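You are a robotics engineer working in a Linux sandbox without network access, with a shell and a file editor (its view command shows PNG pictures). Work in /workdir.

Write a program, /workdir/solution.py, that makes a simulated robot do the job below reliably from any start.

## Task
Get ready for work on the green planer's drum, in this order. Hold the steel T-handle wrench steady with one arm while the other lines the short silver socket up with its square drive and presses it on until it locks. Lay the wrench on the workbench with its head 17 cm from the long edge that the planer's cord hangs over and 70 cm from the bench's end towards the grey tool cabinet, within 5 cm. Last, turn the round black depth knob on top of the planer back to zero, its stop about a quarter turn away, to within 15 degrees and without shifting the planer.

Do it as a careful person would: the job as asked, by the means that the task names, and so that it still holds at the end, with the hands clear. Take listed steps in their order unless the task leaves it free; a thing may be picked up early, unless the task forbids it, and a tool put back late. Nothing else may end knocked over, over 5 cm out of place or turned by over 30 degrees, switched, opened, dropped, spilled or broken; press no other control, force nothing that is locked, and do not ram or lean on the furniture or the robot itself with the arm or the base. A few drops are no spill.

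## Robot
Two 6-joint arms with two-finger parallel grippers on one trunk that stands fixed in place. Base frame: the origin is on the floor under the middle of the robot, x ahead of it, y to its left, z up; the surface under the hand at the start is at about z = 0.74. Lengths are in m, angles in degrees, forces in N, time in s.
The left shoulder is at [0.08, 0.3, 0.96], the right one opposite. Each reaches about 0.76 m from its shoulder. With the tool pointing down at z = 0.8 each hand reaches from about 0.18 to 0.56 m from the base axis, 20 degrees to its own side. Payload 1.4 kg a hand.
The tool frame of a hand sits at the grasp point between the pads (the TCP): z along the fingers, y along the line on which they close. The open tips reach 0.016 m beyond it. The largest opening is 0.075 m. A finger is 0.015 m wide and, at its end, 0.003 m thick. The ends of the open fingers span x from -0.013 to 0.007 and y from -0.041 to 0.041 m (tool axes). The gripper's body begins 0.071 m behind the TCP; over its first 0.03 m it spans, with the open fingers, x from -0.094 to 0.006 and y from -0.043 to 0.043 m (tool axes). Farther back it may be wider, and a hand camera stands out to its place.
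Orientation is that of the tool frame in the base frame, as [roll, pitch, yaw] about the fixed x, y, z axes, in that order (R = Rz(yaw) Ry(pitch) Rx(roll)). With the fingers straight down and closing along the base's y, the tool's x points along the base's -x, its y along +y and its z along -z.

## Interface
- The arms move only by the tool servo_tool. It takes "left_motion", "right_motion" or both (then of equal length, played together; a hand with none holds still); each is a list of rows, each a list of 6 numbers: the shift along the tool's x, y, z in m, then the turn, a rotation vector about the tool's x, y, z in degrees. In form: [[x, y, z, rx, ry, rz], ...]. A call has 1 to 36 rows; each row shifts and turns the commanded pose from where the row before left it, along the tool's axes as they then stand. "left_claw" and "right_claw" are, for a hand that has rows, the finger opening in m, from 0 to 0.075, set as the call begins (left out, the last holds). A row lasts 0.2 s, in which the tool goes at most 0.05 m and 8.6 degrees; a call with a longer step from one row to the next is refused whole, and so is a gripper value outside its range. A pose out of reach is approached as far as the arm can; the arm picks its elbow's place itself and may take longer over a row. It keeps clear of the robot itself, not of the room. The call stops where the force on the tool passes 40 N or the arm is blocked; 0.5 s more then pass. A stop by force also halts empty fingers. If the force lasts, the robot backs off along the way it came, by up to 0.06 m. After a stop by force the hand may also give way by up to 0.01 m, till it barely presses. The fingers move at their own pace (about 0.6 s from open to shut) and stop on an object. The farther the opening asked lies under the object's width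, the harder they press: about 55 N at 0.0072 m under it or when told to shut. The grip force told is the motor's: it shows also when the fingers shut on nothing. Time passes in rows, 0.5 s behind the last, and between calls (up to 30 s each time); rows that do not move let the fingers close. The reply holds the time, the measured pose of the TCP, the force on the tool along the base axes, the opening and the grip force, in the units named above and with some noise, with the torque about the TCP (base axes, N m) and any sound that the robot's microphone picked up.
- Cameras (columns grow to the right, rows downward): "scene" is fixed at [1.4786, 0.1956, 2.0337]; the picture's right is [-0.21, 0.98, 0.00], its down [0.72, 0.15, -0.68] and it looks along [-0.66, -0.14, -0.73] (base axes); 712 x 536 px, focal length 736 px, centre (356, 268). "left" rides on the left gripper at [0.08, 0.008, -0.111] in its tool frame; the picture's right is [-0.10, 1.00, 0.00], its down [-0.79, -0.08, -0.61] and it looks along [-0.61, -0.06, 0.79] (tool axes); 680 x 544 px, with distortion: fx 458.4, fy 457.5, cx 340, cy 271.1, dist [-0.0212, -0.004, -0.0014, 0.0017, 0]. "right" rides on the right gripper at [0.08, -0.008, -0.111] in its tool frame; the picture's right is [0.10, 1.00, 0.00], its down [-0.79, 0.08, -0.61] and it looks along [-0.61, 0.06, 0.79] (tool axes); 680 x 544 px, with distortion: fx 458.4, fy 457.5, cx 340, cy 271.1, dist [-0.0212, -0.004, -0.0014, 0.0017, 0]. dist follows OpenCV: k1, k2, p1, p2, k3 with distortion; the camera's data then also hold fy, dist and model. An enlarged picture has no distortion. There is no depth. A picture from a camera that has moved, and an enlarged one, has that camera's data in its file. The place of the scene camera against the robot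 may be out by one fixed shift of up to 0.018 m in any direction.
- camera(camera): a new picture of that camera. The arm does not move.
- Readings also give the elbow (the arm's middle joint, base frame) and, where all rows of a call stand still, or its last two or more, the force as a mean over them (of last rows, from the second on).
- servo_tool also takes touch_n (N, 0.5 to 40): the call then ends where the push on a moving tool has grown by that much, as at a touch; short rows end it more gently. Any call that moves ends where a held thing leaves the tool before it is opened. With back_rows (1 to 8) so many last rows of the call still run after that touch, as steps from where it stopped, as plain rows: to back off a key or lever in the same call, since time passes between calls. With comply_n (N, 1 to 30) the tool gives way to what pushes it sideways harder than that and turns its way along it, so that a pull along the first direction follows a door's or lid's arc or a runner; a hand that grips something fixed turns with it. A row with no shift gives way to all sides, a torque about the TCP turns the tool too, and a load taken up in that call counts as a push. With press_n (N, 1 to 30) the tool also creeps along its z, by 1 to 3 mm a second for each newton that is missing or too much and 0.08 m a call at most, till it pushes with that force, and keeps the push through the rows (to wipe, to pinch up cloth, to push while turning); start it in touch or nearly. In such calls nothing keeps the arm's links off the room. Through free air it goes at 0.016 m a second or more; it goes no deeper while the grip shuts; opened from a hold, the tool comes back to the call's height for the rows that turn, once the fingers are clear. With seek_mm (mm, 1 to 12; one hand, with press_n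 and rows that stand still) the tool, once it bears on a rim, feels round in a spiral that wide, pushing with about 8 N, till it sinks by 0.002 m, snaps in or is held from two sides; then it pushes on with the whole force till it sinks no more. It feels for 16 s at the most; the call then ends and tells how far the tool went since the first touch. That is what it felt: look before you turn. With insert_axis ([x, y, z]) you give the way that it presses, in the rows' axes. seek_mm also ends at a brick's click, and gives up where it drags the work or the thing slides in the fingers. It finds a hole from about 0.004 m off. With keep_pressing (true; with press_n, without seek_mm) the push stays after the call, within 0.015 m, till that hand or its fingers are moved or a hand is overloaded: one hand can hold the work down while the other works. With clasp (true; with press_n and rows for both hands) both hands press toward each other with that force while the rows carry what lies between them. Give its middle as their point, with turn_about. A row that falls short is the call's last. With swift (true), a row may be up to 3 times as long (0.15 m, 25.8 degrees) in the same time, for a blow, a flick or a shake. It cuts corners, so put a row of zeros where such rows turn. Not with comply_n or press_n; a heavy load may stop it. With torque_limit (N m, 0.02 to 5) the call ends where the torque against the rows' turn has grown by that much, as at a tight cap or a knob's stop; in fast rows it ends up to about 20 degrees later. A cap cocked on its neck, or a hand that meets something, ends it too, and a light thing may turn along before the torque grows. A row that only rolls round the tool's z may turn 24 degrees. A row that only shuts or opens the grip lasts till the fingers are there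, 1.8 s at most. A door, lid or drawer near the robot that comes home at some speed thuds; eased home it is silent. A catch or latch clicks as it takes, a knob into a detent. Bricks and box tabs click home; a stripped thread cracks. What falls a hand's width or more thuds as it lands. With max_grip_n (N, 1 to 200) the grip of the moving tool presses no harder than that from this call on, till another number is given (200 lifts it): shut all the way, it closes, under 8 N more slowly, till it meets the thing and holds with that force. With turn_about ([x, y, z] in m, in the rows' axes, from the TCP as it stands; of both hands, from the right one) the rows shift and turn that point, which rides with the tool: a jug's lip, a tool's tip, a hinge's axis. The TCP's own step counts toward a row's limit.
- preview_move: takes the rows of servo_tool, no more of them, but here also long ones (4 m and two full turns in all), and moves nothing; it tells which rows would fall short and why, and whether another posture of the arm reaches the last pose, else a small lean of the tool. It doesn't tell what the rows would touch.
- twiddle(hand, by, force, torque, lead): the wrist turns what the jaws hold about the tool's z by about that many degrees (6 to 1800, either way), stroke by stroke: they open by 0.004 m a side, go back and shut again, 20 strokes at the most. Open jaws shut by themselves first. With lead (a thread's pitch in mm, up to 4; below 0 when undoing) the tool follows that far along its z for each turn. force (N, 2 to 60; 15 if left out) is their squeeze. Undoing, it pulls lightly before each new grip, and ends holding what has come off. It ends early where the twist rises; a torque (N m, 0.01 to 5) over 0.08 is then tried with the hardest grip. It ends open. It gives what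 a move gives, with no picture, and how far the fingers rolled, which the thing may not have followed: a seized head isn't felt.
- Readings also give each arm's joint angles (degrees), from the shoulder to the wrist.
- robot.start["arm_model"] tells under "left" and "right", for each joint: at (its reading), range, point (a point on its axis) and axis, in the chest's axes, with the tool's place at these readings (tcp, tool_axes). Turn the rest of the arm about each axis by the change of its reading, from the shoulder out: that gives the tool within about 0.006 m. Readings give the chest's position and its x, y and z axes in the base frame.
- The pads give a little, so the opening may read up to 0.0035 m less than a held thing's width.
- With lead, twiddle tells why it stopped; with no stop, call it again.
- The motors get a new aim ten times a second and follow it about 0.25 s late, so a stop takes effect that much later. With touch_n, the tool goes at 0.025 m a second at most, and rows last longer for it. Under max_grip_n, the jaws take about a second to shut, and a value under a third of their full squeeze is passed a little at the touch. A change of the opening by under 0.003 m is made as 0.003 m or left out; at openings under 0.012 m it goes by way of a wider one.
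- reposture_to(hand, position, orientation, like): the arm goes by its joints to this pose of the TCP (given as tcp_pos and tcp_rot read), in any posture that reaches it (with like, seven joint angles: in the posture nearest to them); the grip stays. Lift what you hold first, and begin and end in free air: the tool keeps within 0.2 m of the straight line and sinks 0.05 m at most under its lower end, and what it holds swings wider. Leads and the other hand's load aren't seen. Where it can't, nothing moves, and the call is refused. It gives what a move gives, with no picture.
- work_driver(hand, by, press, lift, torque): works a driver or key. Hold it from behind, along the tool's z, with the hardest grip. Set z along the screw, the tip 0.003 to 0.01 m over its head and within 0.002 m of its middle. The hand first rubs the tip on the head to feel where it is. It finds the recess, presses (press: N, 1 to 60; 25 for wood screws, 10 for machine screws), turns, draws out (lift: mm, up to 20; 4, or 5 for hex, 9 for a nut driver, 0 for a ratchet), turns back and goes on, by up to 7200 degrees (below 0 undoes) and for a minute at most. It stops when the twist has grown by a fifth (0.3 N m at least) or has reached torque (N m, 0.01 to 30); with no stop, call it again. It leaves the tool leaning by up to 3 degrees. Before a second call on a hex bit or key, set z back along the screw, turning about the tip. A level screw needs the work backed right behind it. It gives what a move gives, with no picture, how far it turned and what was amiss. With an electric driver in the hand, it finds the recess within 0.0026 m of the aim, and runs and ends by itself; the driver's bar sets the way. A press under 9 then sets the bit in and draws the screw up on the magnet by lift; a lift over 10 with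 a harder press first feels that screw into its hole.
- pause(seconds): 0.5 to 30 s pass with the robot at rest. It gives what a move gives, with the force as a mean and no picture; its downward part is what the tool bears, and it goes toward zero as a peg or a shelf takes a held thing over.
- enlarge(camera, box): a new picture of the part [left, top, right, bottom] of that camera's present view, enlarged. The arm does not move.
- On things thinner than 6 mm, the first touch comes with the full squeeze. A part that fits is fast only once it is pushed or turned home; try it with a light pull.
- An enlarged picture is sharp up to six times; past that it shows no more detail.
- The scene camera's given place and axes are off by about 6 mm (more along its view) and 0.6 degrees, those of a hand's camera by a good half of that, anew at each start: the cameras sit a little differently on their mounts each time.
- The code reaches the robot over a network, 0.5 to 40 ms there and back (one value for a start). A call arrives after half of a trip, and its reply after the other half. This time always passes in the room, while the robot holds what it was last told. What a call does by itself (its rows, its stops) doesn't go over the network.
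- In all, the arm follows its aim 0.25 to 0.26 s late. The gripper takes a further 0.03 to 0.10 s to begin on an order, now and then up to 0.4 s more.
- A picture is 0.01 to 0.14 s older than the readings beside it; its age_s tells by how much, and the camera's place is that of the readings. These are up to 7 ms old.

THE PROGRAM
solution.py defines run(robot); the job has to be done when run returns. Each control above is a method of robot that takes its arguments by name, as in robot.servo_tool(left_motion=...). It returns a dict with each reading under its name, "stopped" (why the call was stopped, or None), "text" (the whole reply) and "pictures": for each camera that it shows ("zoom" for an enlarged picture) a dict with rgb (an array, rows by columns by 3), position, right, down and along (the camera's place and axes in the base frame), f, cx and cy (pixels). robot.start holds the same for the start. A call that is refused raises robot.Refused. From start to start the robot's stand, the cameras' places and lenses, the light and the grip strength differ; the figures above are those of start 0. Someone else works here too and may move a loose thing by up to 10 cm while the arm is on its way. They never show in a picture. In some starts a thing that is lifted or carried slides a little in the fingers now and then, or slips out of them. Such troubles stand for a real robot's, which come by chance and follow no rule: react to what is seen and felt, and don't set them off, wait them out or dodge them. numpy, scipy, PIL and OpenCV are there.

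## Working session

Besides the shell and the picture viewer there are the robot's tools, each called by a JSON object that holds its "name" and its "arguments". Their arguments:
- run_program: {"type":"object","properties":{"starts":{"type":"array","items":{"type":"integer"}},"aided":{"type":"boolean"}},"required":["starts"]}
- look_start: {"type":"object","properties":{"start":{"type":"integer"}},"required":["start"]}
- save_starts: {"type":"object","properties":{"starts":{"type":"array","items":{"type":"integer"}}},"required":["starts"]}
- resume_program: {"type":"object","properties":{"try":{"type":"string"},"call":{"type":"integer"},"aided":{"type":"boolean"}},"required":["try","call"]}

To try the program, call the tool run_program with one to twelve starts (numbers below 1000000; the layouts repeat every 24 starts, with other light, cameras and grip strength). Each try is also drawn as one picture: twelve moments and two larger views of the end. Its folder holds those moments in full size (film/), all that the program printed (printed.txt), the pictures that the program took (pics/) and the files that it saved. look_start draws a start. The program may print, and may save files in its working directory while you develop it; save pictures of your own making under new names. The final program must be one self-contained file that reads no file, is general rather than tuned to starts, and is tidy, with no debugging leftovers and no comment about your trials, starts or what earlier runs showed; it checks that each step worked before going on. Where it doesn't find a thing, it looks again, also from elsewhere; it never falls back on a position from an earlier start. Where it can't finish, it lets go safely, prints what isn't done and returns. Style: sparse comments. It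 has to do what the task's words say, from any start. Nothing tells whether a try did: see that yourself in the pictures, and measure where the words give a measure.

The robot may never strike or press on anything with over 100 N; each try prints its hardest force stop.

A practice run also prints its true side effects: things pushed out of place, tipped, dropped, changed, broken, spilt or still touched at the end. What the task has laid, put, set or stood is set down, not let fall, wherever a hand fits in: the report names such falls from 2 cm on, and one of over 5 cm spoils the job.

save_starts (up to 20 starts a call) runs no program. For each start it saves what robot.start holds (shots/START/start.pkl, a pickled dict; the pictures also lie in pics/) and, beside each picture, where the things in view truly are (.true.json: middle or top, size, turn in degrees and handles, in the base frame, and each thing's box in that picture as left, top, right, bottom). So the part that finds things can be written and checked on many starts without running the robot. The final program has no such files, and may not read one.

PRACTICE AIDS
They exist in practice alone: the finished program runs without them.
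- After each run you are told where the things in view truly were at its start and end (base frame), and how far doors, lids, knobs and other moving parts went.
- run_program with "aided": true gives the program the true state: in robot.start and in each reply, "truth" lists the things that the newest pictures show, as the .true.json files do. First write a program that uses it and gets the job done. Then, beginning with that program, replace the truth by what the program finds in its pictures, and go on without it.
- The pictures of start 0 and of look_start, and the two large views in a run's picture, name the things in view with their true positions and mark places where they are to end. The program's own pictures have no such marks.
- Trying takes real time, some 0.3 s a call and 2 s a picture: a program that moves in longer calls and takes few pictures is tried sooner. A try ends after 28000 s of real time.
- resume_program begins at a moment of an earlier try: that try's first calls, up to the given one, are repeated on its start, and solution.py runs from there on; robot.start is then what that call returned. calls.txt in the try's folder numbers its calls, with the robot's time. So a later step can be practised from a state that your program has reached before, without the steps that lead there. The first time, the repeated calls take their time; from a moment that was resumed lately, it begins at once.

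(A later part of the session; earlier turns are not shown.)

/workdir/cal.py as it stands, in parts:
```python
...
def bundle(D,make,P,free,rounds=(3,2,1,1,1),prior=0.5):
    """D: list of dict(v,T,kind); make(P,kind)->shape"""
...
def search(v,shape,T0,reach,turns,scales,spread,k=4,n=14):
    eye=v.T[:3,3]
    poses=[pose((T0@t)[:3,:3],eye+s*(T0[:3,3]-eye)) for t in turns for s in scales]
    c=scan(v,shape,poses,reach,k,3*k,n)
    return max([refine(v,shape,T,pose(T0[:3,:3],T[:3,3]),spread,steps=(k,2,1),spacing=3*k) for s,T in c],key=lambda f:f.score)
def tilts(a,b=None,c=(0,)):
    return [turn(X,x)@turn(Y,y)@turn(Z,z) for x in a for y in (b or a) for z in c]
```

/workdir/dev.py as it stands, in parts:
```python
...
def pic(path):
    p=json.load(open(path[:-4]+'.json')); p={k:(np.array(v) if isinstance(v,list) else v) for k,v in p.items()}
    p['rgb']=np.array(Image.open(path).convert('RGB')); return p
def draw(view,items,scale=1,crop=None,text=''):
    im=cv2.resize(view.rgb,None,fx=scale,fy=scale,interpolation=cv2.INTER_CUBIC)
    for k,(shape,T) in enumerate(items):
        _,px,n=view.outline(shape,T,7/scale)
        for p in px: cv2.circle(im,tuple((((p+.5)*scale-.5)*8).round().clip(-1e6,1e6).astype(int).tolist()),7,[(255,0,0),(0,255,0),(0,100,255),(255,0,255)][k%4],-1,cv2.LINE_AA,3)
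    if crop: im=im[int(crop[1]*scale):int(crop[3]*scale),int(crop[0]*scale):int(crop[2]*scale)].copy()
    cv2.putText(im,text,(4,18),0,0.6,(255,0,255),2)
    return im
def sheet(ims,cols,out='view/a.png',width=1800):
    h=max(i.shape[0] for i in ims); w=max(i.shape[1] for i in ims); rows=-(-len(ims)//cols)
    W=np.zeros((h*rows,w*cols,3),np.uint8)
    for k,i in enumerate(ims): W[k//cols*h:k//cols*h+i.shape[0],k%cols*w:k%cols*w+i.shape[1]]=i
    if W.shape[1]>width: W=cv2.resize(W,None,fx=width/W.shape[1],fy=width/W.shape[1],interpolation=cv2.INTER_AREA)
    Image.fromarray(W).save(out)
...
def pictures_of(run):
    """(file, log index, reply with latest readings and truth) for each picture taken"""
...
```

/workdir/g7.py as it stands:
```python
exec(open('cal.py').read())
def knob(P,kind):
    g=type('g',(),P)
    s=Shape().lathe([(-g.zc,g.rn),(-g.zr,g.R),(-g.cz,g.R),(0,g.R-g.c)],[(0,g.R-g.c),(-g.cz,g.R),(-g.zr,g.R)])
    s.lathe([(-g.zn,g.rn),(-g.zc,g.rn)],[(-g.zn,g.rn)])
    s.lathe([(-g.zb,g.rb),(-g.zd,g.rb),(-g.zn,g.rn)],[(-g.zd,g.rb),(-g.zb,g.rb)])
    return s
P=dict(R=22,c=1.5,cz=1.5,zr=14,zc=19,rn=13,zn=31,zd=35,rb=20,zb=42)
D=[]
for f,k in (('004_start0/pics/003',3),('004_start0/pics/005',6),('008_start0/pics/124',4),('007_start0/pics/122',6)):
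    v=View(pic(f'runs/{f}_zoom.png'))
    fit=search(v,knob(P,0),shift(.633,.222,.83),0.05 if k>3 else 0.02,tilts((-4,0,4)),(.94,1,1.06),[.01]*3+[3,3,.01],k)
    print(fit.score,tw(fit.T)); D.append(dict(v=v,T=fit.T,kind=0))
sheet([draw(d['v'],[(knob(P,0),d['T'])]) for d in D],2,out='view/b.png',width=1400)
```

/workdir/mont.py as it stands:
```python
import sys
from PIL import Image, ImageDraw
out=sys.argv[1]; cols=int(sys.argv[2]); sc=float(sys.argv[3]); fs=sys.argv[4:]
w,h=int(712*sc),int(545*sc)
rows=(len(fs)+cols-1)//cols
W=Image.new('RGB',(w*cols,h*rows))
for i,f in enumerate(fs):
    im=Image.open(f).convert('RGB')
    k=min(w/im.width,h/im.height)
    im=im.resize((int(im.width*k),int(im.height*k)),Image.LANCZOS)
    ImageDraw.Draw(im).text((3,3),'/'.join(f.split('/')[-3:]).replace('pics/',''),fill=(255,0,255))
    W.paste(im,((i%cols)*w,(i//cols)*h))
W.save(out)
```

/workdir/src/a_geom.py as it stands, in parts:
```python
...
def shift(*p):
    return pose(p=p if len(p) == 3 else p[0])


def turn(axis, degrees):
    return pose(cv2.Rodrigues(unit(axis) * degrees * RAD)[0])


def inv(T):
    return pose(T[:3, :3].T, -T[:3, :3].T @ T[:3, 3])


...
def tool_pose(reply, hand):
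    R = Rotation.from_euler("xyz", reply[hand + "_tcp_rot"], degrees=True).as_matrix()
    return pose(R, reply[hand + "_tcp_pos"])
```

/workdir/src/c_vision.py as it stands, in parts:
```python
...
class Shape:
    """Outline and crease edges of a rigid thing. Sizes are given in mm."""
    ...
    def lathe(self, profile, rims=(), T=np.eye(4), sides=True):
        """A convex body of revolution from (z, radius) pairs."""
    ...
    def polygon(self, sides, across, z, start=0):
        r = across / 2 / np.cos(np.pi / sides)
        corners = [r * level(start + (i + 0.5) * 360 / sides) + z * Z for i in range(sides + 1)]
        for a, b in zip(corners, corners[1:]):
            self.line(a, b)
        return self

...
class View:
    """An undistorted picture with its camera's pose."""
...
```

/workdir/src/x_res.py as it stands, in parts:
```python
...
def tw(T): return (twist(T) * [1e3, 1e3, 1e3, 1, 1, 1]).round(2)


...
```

```bash
cd /workdir; export OMP_NUM_THREADS=1 OPENBLAS_NUM_THREADS=1; python - <<'E'
import json
for t in json.load(open('shots/0/pics/000_scene.true.json')) if isinstance(json.load(open('shots/0/pics/000_scene.true.json')),list) else json.load(open('shots/0/pics/000_scene.true.json'))['truth']:
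    print(t)
E
ls shots/0/pics
```

```text
000_left.json
000_left.png
000_left.true.json
000_right.json
000_right.png
000_right.true.json
000_scene.json
000_scene.png
000_scene.true.jsonTraceback (most recent call last):
  File "<stdin>", line 2, in <module>
KeyError: 'truth'
```

View /workdir/view/b.png

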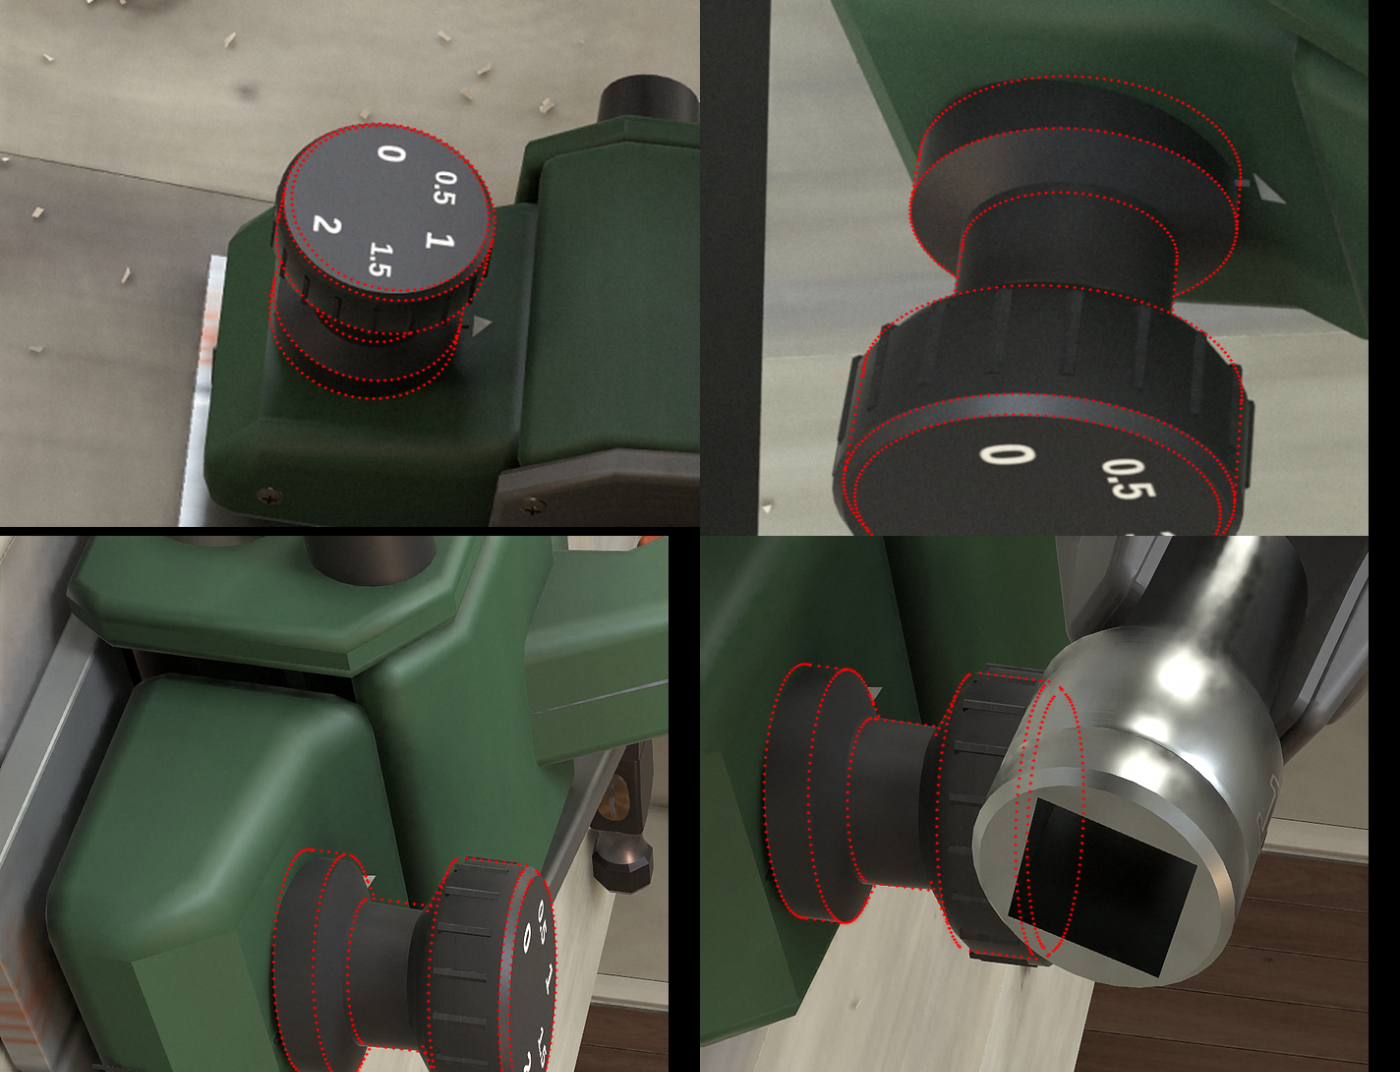

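View /workdir/start0/pics/000_scene.png

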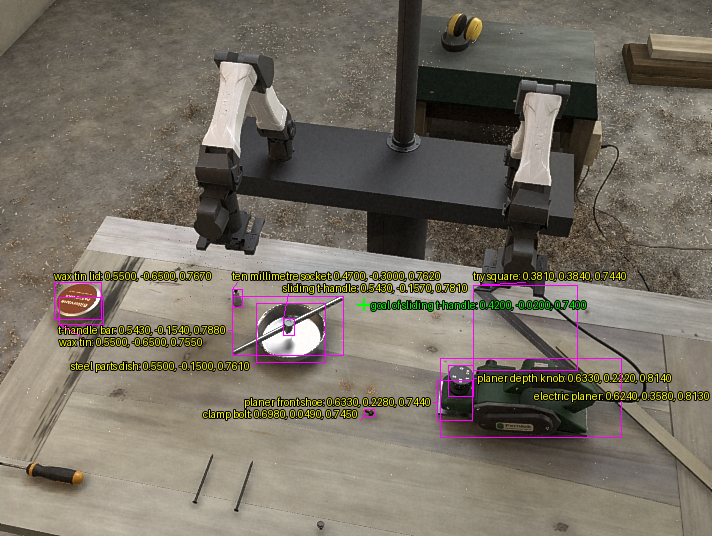

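```bash
cd /workdir; export OMP_NUM_THREADS=1 OPENBLAS_NUM_THREADS=1; python - <<'E'
import json
d=json.load(open('shots/0/pics/000_scene.true.json'))
print(d.keys())
for k,v in d.items():
    if isinstance(v,list):
        for t in v: print(t)
    else: print(k,v)
E
cat >> g7.py <<'E'
P=bundle(D[:3],knob,P,['c','cz','zr','zc','rn','zn','zd','rb','zb'],prior=1.5)
for d in D[:3]: print(tw(d['T']), np.linalg.norm(d['T'][:3,3]-d['v'].T[:3,3]), np.linalg.norm(np.array([.633,.222,.835])-d['v'].T[:3,3]))
sheet([draw(d['v'],[(knob(P,0),d['T'])]) for d in D],2,out='view/b.png',width=1400)
E
python g7.py
```

```text
dict_keys(['time_s', 'things'])
time_s 0.0
{'name': 'sliding t-handle', 'centre': [0.543, -0.157, 0.781], 'size': [0.022, 0.022, 0.048], 'yaw': -45.0, 'tilt': 165, 'foot_top_z': [0.756, 0.807], 'box': [283, 318, 294, 335]}
{'name': 'workbench middle', 'top': [0.55, 0.03, 0.74], 'size': [1.12, 0.48], 'yaw': -90.0}
{'name': 'planer depth knob', 'centre': [0.633, 0.222, 0.814], 'handles': [[0.633, 0.222, 0.826]], 'moves': 'turns', 'axis': [0.0, 0.0, 1.0], 'pivot': [0.633, 0.222, 0.8], 'now': 90.0, 'shut_open': [0.0, 240.0], 'box': [448, 365, 473, 396]}
{'name': 'ten millimetre socket', 'centre': [0.47, -0.3, 0.762], 'size': [0.022, 0.022, 0.044], 'yaw': -90.0, 'tilt': 0, 'foot_top_z': [0.74, 0.784], 'box': [232, 289, 242, 307]}
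{'name': 'try square', 'centre': [0.381, 0.384, 0.744], 'size': [0.299, 0.135, 0.012], 'yaw': 48.0, 'tilt': 1, 'foot_top_z': [0.735, 0.753], 'box': [473, 285, 577, 370]}
{'name': 't-handle bar', 'centre': [0.543, -0.154, 0.788], 'moves': 'slides', 'axis': [0.71, -0.71, 0.0], 'now': -0.0, 'shut_open': [0.115, -0.111], 'box': [232, 296, 343, 355]}
{'name': 'steel parts dish', 'centre': [0.55, -0.15, 0.761], 'size': [0.15, 0.146, 0.042], 'yaw': -90.0, 'tilt': 0, 'foot_top_z': [0.74, 0.782], 'box': [256, 303, 325, 362]}
{'name': 'electric planer', 'centre': [0.624, 0.358, 0.813], 'size': [0.339, 0.144, 0.146], 'yaw': -89.0, 'tilt': 0, 'foot_top_z': [0.74, 0.886], 'box': [440, 358, 621, 437]}
{'name': 'planer front shoe', 'centre': [0.633, 0.228, 0.744], 'moves': 'slides', 'axis': [0.0, 0.0, 1.0], 'now': 0.0007, 'shut_open': [0.0, 0.002], 'box': [437, 380, 472, 420]}
{'name': 'wax tin lid', 'centre': [0.55, -0.65, 0.767], 'size': [0.104, 0.104, 0.01], 'yaw': -90.0, 'tilt': 0, 'foot_top_z': [0.762, 0.772], 'box': [54, 282, 101, 319]}
{'name': 'wax tin', 'centre': [0.55, -0.65, 0.755], 'size': [0.1, 0.1, 0.03], 'yaw': -90.0, 'tilt': 0, 'foot_top_z': [0.74, 0.769], 'box': [59, 297, 103, 324]}
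{'name': 'clamp bolt', 'centre': [0.698, 0.049, 0.745], 'size': [0.014, 0.014, 0.021], 'yaw': -64.0, 'tilt': 76, 'foot_top_z': [0.734, 0.756], 'box': [364, 409, 374, 416]}
0.38386474859848607 [685.94 225.   915.14  -1.79   0.17  -0.  ]
0.2764280488396135 [622.31 227.98 850.41   0.04  -1.27  -0.  ]
0.43515123642542486 [607.58 204.66 864.21   2.82  -0.95   0.  ]
0.26827038545884013 [615.46 212.49 861.15   3.3   -1.6   -0.  ]
{'c': 1.164, 'cz': 1.732, 'zr': 13.938, 'zc': 20.475, 'rn': 12.791, 'zn': 32.41, 'zd': 34.968, 'rb': 19.839, 'zb': 42.116} [1.39 1.37 1.1 ]
{'c': 1.126, 'cz': 1.779, 'zr': 13.918, 'zc': 20.569, 'rn': 12.826, 'zn': 32.465, 'zd': 35.023, 'rb': 19.751, 'zb': 42.297} [1.1  0.8  0.66]
{'c': 1.139, 'cz': 1.787, 'zr': 13.881, 'zc': 20.589, 'rn': 12.86, 'zn': 32.389, 'zd': 35.011, 'rb': 19.7, 'zb': 42.396} [0.66 0.42 0.39]
{'c': 1.127, 'cz': 1.797, 'zr': 13.852, 'zc': 20.622, 'rn': 12.878, 'zn': 32.368, 'zd': 35.017, 'rb': 19.664, 'zb': 42.425} [0.66 0.41 0.37]
{'c': 1.11, 'cz': 1.806, 'zr': 13.823, 'zc': 20.668, 'rn': 12.864, 'zn': 32.358, 'zd': 35.009, 'rb': 19.629, 'zb': 42.419} [0.65 0.42 0.36]
sd {'c': 0.02, 'cz': 0.03, 'zr': 0.04, 'zc': 0.11, 'rn': 0.04, 'zn': 0.06, 'zd': 0.06, 'rb': 0.03, 'zb': 0.08}
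[688.82 224.93 919.73  -1.97  -1.38  -0.57] 1.3658539813708048 1.4671802922613157
[616.95 229.36 853.51  -0.1   -1.42   5.73] 0.34023891874560713 0.36390643028119196
[609.04 205.71 863.99   2.39  -0.89   1.08] 0.3817728170583218 0.4150871113392947
```

```bash
cd /workdir; ls runs/004_start0/pics runs/005_start0/pics runs/006_start0/pics | tr '\n' ' '; ls runs/012_start0/pics runs/013_start0/pics| grep png | tr '\n' ' '; python mont.py view/a.png 3 0.85 runs/004_start0/pics/001_zoom.png runs/004_start0/pics/002_zoom.png runs/012_start0/pics/151_zoom.png runs/012_start0/pics/152_zoom.png runs/012_start0/pics/157_zoom.png runs/012_start0/pics/160_zoom.png
```

```text
runs/004_start0/pics: 000_left.json 000_left.png 000_right.json 000_right.png 000_scene.json 000_scene.png 001_zoom.json 001_zoom.png 002_zoom.json 002_zoom.png 003_zoom.json 003_zoom.png 004_zoom.json 004_zoom.png 005_zoom.json 005_zoom.png 007_right.json 007_right.png 008_zoom.json 008_zoom.png  runs/005_start0/pics: 000_left.json 000_left.png 000_right.json 000_right.png 000_scene.json 000_scene.png 012_zoom.json 012_zoom.png 013_left.json 013_left.png 014_right.json 014_right.png 067_right.json 067_right.png  runs/006_start0/pics: 000_left.json 000_left.png 000_right.json 000_right.png 000_scene.json 000_scene.png 002_right.json 002_right.png 003_zoom.json 003_zoom.png 011_zoom.json 011_zoom.png 019_zoom.json 019_zoom.png 023_zoom.json 023_zoom.png 037_right.json 037_right.png 038_zoom.json 038_zoom.png 046_zoom.json 046_zoom.png 054_zoom.json 054_zoom.png 059_zoom.json 059_zoom.png 066_left.json 066_left.png 067_zoom.json 067_zoom.png 072_zoom.json 072_zoom.png 080_zoom.json 080_zoom.png 084_zoom.json 084_zoom.png 101_left.json 101_left.png 102_zoom.json 102_zoom.png 103_right.json 103_right.png 104_zoom.json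 104_zoom.png 105_zoom.json 105_zoom.png 138_zoom.png 139_zoom.png 144_zoom.png 145_zoom.png 151_zoom.png 152_zoom.png 157_zoom.png 158_zoom.png 160_zoom.png 161_zoom.png 145_zoom.png 146_zoom.png 
```

View /workdir/view/a.png

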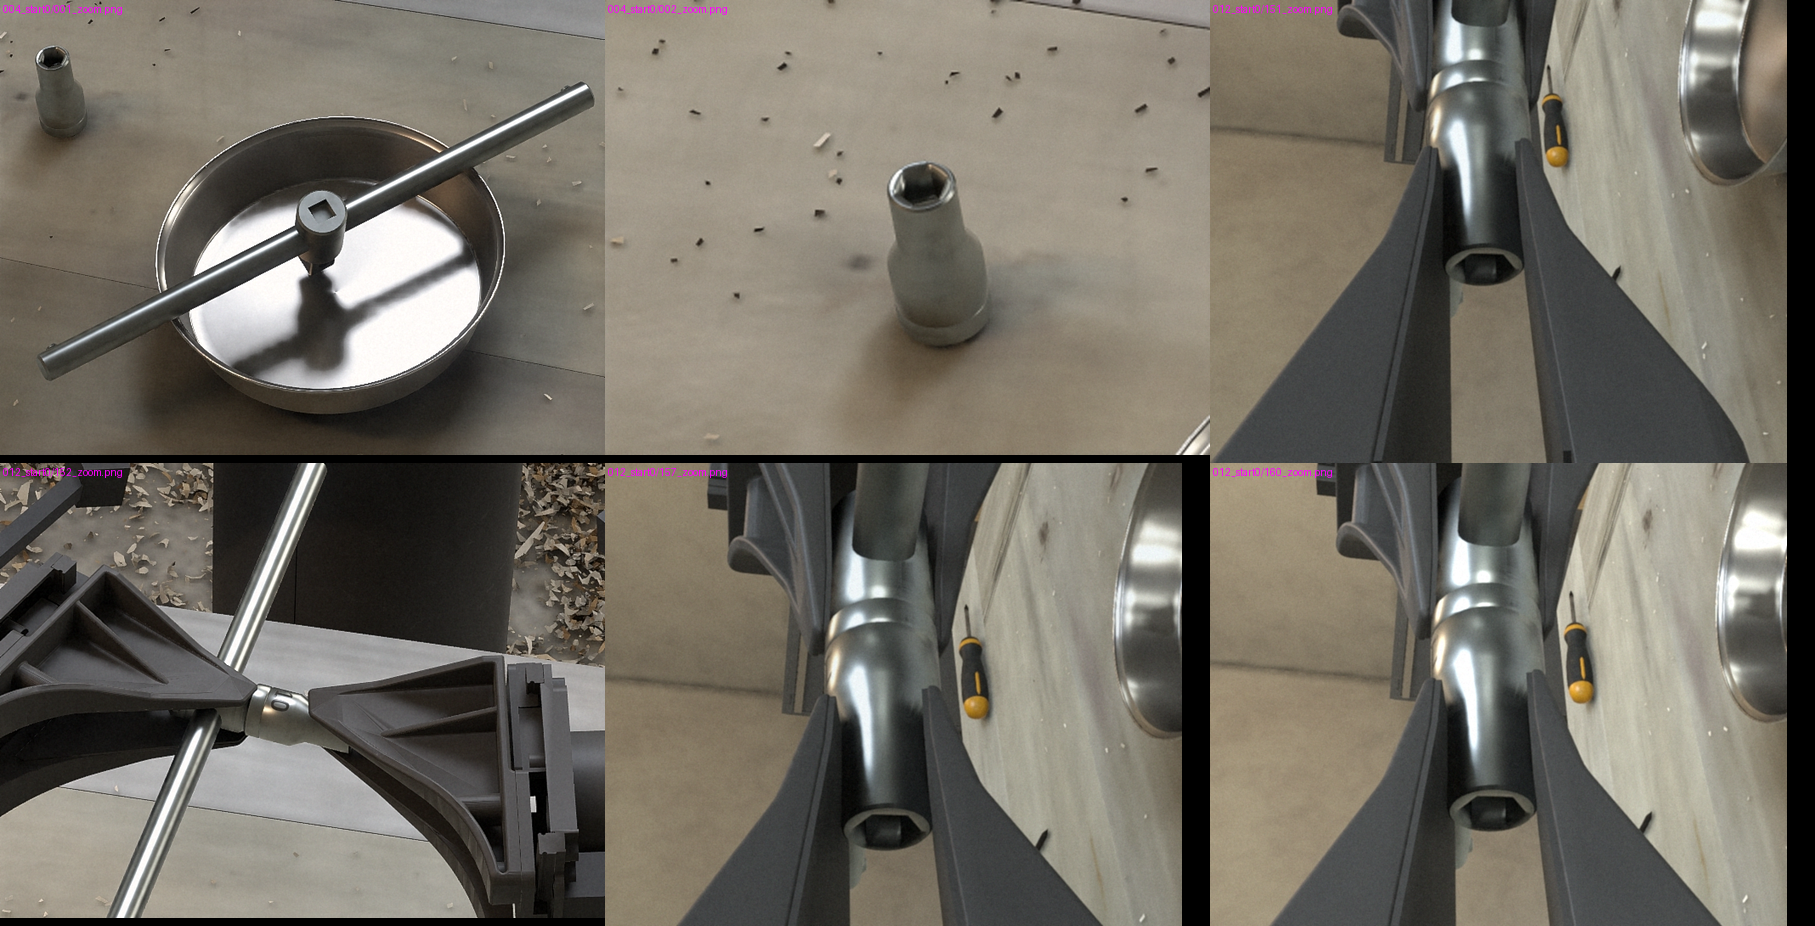

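```bash
cd /workdir; cat g3.py; cat g4.py; cat g5.py; cat g6.py; python mont.py view/a.png 6 0.45 runs/004_start0/pics/00[48]_zoom.png runs/006_start0/pics/*_zoom.png runs/007_start0/pics/*_zoom.png
```

```text
exec(open('dev.py').read())
cv2.setNumThreads(1)
def wrench(P):
    g=type('g',(),P)
    s=Shape().lathe([(g.z0,g.R-g.c0),(g.z0+g.c0,g.R),(g.z1-g.c1z,g.R),(g.z1,g.R-g.c1)],[(g.z0,g.R-g.c0),(g.z0+g.c0,g.R),(g.z1,g.R-g.c1)])
    s.peg(g.sq,g.z1,g.tip,g.rho).polygon(4,g.rec,g.z0)
    s.lathe([(-50,g.rb),(50,g.rb)],T=turn(Y,90))
    for sg in (-1,1):
        pts=[(sg*np.sqrt(g.R**2-(g.rb*np.cos(t))**2),g.rb*np.cos(t),g.rb*np.sin(t)) for t in np.linspace(0,2*np.pi,13)]
        for a,b in zip(pts,pts[1:]): s.line(np.array(a)*1.01,np.array(b)*1.01)
    return s
P=dict(R=11,c0=1,z0=-16,z1=17,c1=2,c1z=2,sq=12.7,tip=32,rho=.6,rec=9.7,rb=6.25)
def fingers(T,w):
    return [hull(apply(T,np.array([(x,s*(w/2*1e3+y),z) for x,y,z in [(6,0,16),(6,3,16),(-10,0,16),(-10,3,16),(7,0,-70),(7,25,-70),(-55,0,-70),(-55,20,-70)]])*MM)) for s in (-1,1)]
def truthW(tr):
    b=np.array(tr['t-handle bar']['axis']); c=np.array(tr['t-handle bar']['centre']); h=np.array(tr['sliding t-handle']['centre']); t=tr['sliding t-handle']['tilt']
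    side=unit(np.cross(Z,b)); side*=np.sign(side@(h-c))
    return frame(c,side*np.sin(t*RAD)+Z*np.cos(t*RAD),b)
D=[]
for run,nums in (('006_start0',(38,46,54,102)),('007_start0',(105,110,116,107))):
    for f,i,cam,st,tr in pictures_of(run):
        n=int(os.path.basename(f)[:3])
        if n in nums: D.append([n,View(pic(f)),truthW(tr),None])
for n in (8,1): D.append([n,View(pic(f'runs/004_start0/pics/00{n}_zoom.png')),D[0][2],None])
def glob_fit(P):
    S=wrench(P)
    for d in D:
        n,v,T0,_=d; k=2 if n in(107,1) else 4
        c=scan(v,S,[T0@turn(Y,a)@turn(X,b)@turn(Z,e) for a in (-5,0,5) for b in (-5,0,5) for e in (-4,4)],0.03,k,3*k,8)
        d[3]=max([refine(v,S,T,T,[.008,.008,.008,4,4,4],steps=(k,2,1),spacing=3*k) for s,T in c],key=lambda f:f.score).T
def total(P,keep=False,steps=(2,1)):
    out=[]; S=wrench(P)
    for d in D:
        f=refine(d[1],S,d[3],d[3],[.01,.01,.01,8,8,10],steps=steps,spacing=10)
        out.append(f.score)
        if keep: d[3]=f.T
    return np.array(out)
if __name__=='__main__':
  for rnd,h in enumerate((.3,.3,.2,.12,.06,.03)):
    if rnd<4: glob_fit(P)
    for k in P:
        if k=='R': continue
        hh=h*(2.5 if k in('z0','z1','tip','c1z') else 1)
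        vals=np.array([x for x in P[k]+hh*np.arange(-2,3) if k!='rho' or x>0.05])
        sc=[total(dict(P,**{k:x})).sum() for x in vals]
        P[k]=round(float(vals[np.argmax(sc)]),3); total(P,True)
    print(P,total(P,True),flush=True)
  sheet([draw(v,[(wrench(P),T)],text=str(n)) for n,v,_,T in D if n in (46,102,105,110,116,8)],3)
exec(open('g3.py').read().split("D=[]")[0])
P=dict(R=11,c0=1,z0=-17,z1=17,c1=1.7,c1z=3,sq=12.7,tip=31,rho=.8,rec=9,rb=6.35)
D=[]
for run,nums in (('008_start0',(108,)),('006_start0',(102,)),('007_start0',(105,110,116,111))):
    for f,i,cam,st,tr in pictures_of(run):
        n=int(os.path.basename(f)[:3])
        if n in nums: D.append([n,View(pic(f)),truthW(tr),None])
def glob_fit(P):
    S=wrench(P)
    for d in D:
        n,v,T0,_=d; k=4 if n!=108 else 6
        c=scan(v,S,[T0@turn(Y,a)@turn(X,b)@turn(Z,e) for a in (-5,0,5) for b in (-5,0,5) for e in (-4,4)],0.02,k,3*k,8)
        fs=[refine(v,S,T,T,[.008,.008,.008,4,4,4],steps=(k,3,2,1),spacing=3*k) for s,T in c]
        f=max(fs,key=lambda f:f.score); d[3]=f.T; print(n,f.score,tw(inv(T0)@f.T))
glob_fit(P)
sheet([draw(v,[(wrench(P),T)],text=str(n)) for n,v,_,T in D],3)
pickle.dump([(n,T) for n,v,_,T in D],open('view/g4.pkl','wb'))
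def total(P,keep=False,steps=(2,1)):
    out=[]; S=wrench(P)
    for d in D:
        f=refine(d[1],S,d[3],d[3],[.01,.01,.01,8,8,10],steps=steps,spacing=8)
        out.append(f.score)
        if keep: d[3]=f.T
    return np.array(out)
P.update(z1=15.5,c1z=2,c1=1.6)
for rnd,h in enumerate((.2,.2,.15,.1,.06,.03)):
    if rnd<3: glob_fit(P)
    for k in ('z1','tip','c1','sq','rho','rb','z0'):
        hh=h*(2 if k in('z0','z1','tip','c1z') else 1)
        vals=np.array([x for x in P[k]+hh*np.arange(-2,3) if k!='rho' or x>0.05])
        sc=[total(dict(P,**{k:x})).sum() for x in vals]
        P[k]=round(float(vals[np.argmax(sc)]),3); total(P,True)
    print(P,total(P,True),flush=True)
sheet([draw(v,[(wrench(P),T)],text=str(n)) for n,v,_,T in D],3)
exec(open('dev.py').read())
cv2.setNumThreads(1)
def truthW(tr):
    b=np.array(tr['t-handle bar']['axis']); c=np.array(tr['t-handle bar']['centre']); h=np.array(tr['sliding t-handle']['centre']); t=tr['sliding t-handle']['tilt']
    side=unit(np.cross(Z,b)); side*=np.sign(side@(h-c))
    return frame(c,side*np.sin(t*RAD)+Z*np.cos(t*RAD),b)
def find(v, shape, T0, reach, turns, spread, k=4):
    c = scan(v, shape, [T0 @ t for t in turns], reach, k, 3 * k, 8)
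    return max([refine(v, shape, T, pose(T0[:3, :3], T[:3, 3]), spread, steps=(k, 2, 1), spacing=3 * k) for s, T in c], key=lambda f: f.score)
WR, SO = wrench_shape(True), socket_shape(held=True)
GW = turn(Y, 15) @ shift(0, 0, 0.021)
GS = turn(Y, 25) @ shift(0, 0, 0.042) @ turn(X, 180)
TURNS = [turn(Y, a) @ turn(X, c) @ turn(Z, e) for a in (-5, 0, 5) for c in (-5, 0, 5) for e in (-4, 4)]
if __name__=='__main__':
  ims=[]
  for f,i,cam,st,tr in pictures_of('010_start0'):
    n=int(os.path.basename(f)[:3])
    if n not in (125,126,129,130,139,142): continue
    v=View(pic(f)); W0=tool_pose(st,'right')@GW; S0=tool_pose(st,'left')@GS@shift(-.0157,0,.005)@turn(Z,-11)
    k=4 if cam=='left' else 2
    fw=find(v,WR,W0,0.03,TURNS,[.008]*3+[4]*3,k); fs=find(v,SO,S0,0.01 if cam=='left' else 0.03,TURNS,[.005]*3+[4,4,.01],k)
    print(n,tw(inv(fw.T)@fs.T),fw.score,fs.score)
    c=v.project(fs.T[:3,3]); 
    ims.append(draw(v,[(WR,fw.T),(SO,fs.T)],scale=1.5 if cam=='left' else 3,crop=[c[0]-150,0,c[0]+150,540] if cam=='left' else [c[0]-130,c[1]-110,c[0]+100,c[1]+90],text=str(n)))
  sheet([ims[i] for i in (0,2,4,5)],4,width=2000); sheet([ims[i] for i in (1,3)],2,out='view/b.png')
exec(open('dev.py').read())
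ims=[]
for n in range(32):
    v=View(pic(f'shots/{n}/pics/000_scene.png'))
    T={t['name']:t for t in (lambda j:j if isinstance(j,list) else j.get('things',j))(json.load(open(f'shots/{n}/pics/000_scene.true.json')))}
    s=np.array(T['steel parts dish']['centre']); x0,y0=s[0]-0.30,s[1]-0.57
    im=v.rgb.copy()
    for p in [(x0,y0+t,0.74) for t in np.arange(0,1.5,0.1)]+[(x0+t,y0,0.74) for t in np.arange(0,0.6,0.1)]:
        cv2.circle(im,tuple(v.project(p).astype(int).tolist()),3,(255,0,0),-1)
    cv2.putText(im,str(n),(4,30),0,1,(255,0,255),2)
    ims.append(im)
sheet(ims[:16],4,width=2000); sheet(ims[16:],4,out='view/b.png',width=2000)
```

View /workdir/view/a.png

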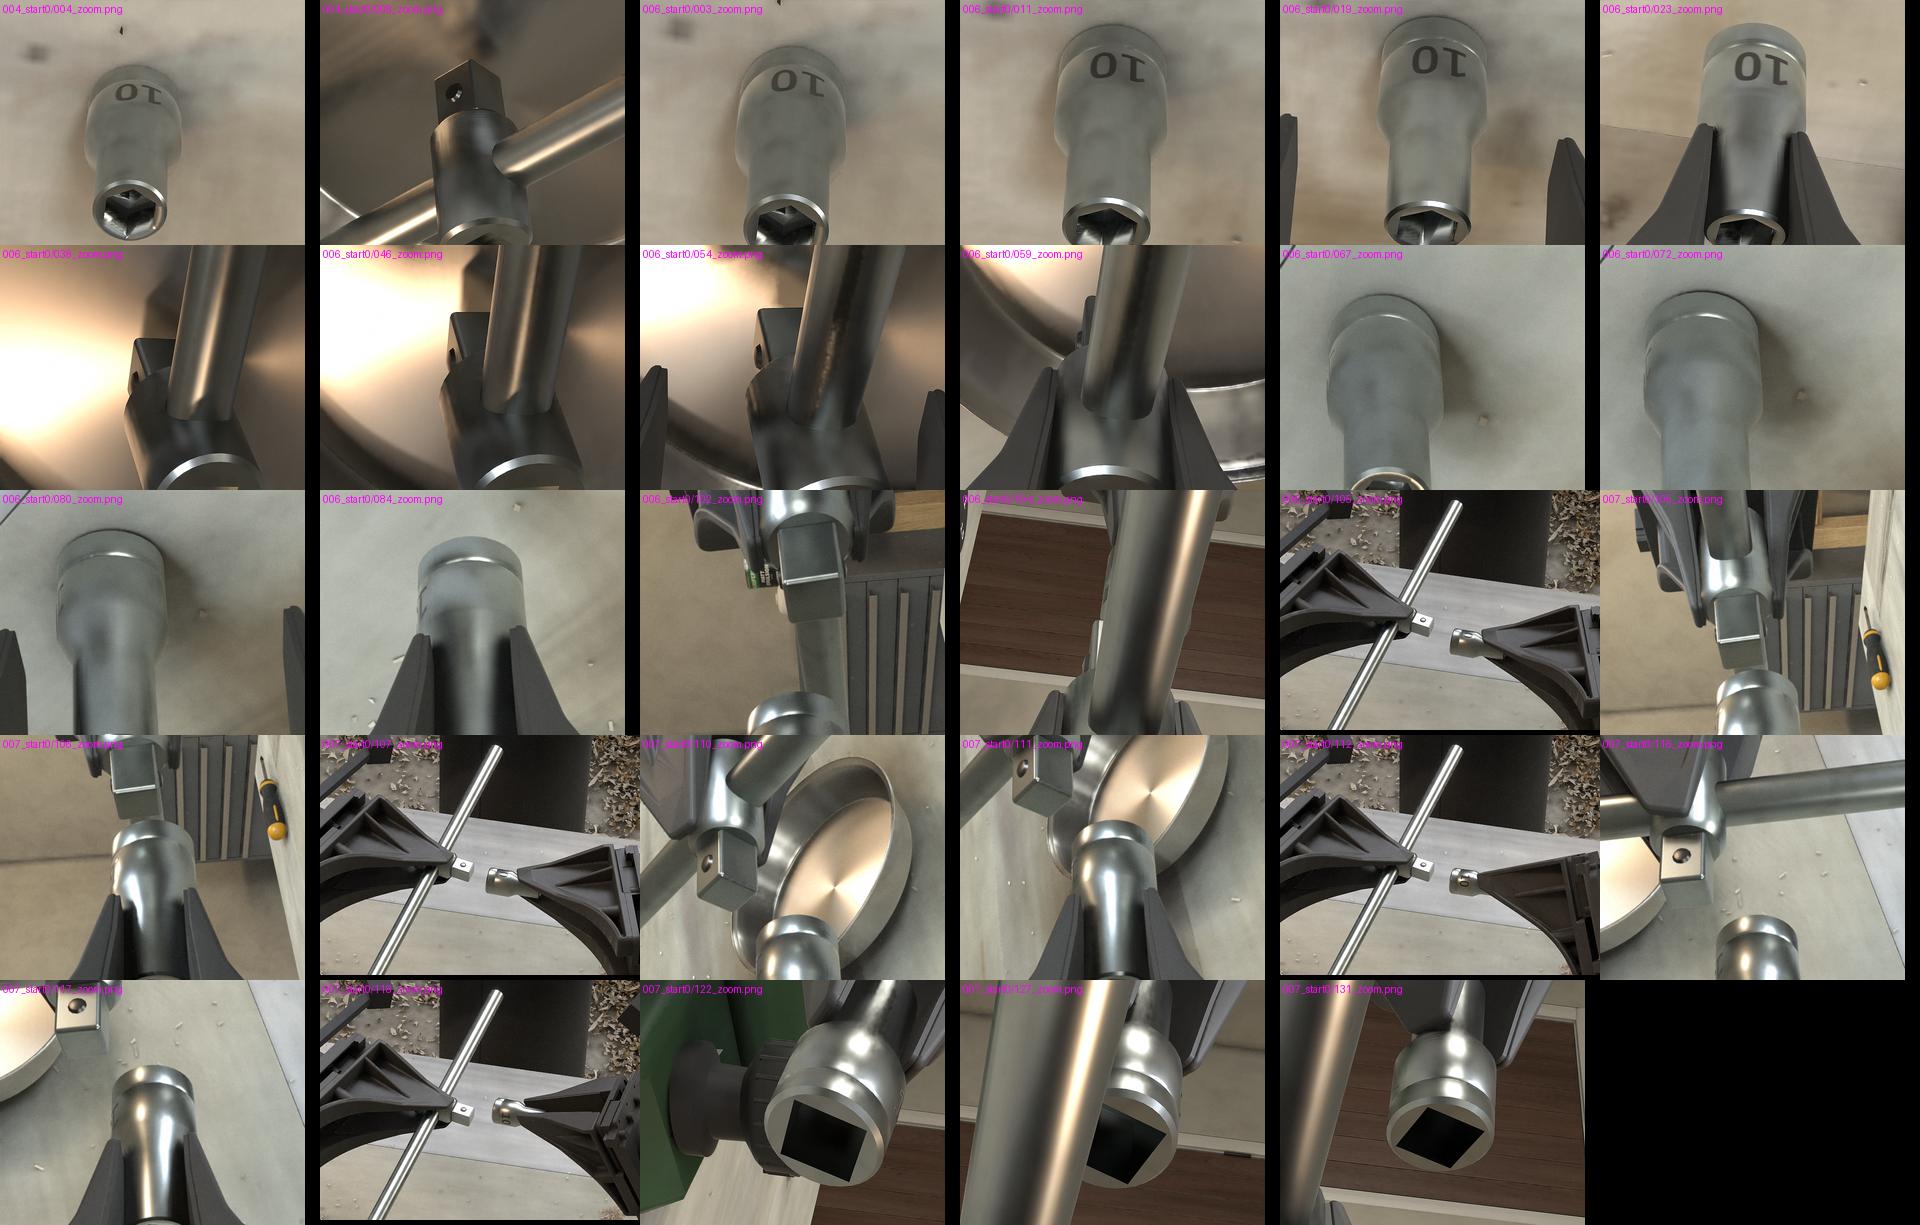

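```bash
cd /workdir; export OMP_NUM_THREADS=1 OPENBLAS_NUM_THREADS=1; cat > g8.py <<'E'
exec(open('cal.py').read())
def sock(P,kind):
    g=type('g',(),P)
    rims=[(0,g.R-g.c),(g.cz,g.R)]+([(g.g0,g.R)] if kind=='mouth' else [(g.g1,g.R)])
    s=Shape().lathe([(0,g.R-g.c),(g.cz,g.R),(g.w,g.R),(g.n,g.r)],rims)
    s.lathe([(g.n,g.r),(44-g.hz,g.r),(44,g.r-g.h)],[(44-g.hz,g.r),(44,g.r-g.h)],sides=kind=='stand')
    return s.polygon(4,g.sq,0).polygon(6,g.hex,44,30)
P=dict(R=10.8,c=.9,cz=.9,g0=6.1,g1=7.1,w=19.3,n=23.6,r=7.66,hz=.7,h=.7,sq=13,hex=10.2)
D=[]
S0=shift(.47,-.3,.74)
for f,k in (('004_start0/pics/004',4),('004_start0/pics/002',4),('006_start0/pics/003',6),('006_start0/pics/011',6),('006_start0/pics/019',6)):
    v=View(pic(f'runs/{f}_zoom.png'))
    fit=search(v,sock(P,'stand'),S0,0.03,tilts((-4,0,4)),(.94,1,1.06) if '002' not in f else (1,),[.01]*3+[3,3,3],k)
    print(f,fit.score,tw(fit.T)); D.append(dict(v=v,T=fit.T,kind='stand'))
GS = turn(Y, 25) @ shift(0, 0, 0.042) @ turn(X, 180)
for run,nums,kind in (('007_start0',(122,131),'mouth'),('007_start0',(111,117,106),'held'),('012_start0',(157,),'held')):
  for f,i,cam,st,tr in pictures_of(run):
    n=int(os.path.basename(f)[:3])
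    if n not in nums: continue
    v=View(pic(f)); T0=tool_pose(st,'left')@GS@shift(-.0157,0,.005)@turn(Z,79)
    fit=search(v,sock(P,kind),T0,0.03 if kind=='mouth' else 0.012,tilts((-5,0,5),c=(-90,0)),(.92,1,1.08),[.01]*3+[4,4,6],6)
    print(f,fit.score,tw(inv(T0)@fit.T)); D.append(dict(v=v,T=fit.T,kind=kind))
sheet([draw(d['v'],[(sock(P,d['kind']),d['T'])]) for d in D],4,out='view/b.png',width=2000)
pickle.dump([d['T'] for d in D],open('view/g8.pkl','wb'))
E
time python g8.py
```

```text
004_start0/pics/004 0.6353785765960345 [ 478.11 -304.11  742.92   -0.62   -2.86   -1.73]
004_start0/pics/002 0.5781877752736554 [ 466.93 -296.85  731.5     0.2     0.2    -0.04]
006_start0/pics/003 0.7133630370152847 [ 479.77 -299.63  744.19    0.29   -3.22   -2.11]
006_start0/pics/011 0.7461954273407823 [ 477.54 -300.02  744.09    0.17   -3.26   -1.82]
006_start0/pics/019 0.6923944594662867 [ 476.57 -299.82  743.38    0.26   -3.16   -1.95]
runs/007_start0/pics/122_zoom.png 0.7357282162445113 [ 9.38 -7.33  3.14  6.74  4.83 -2.82]
runs/007_start0/pics/131_zoom.png 0.7256010361084332 [ 9.73 -7.86 -0.86  6.82  4.74 -2.73]
runs/007_start0/pics/106_zoom.png 0.5631749125319236 [ 0.53 -2.51  2.54  5.64  1.56  0.  ]
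runs/007_start0/pics/111_zoom.png 0.6192608156142116 [ 1.01 -3.55  3.46  6.62  1.66  0.  ]
runs/007_start0/pics/117_zoom.png 0.5726209849647819 [ 1.62 -2.33  2.72  5.73  1.13  0.  ]
runs/012_start0/pics/157_zoom.png 0.5410123816526207 [ 0.65 -2.3   3.16  6.14  1.68  0.27]
real	0m6.316s
user	0m5.977s
sys	0m0.292s
```

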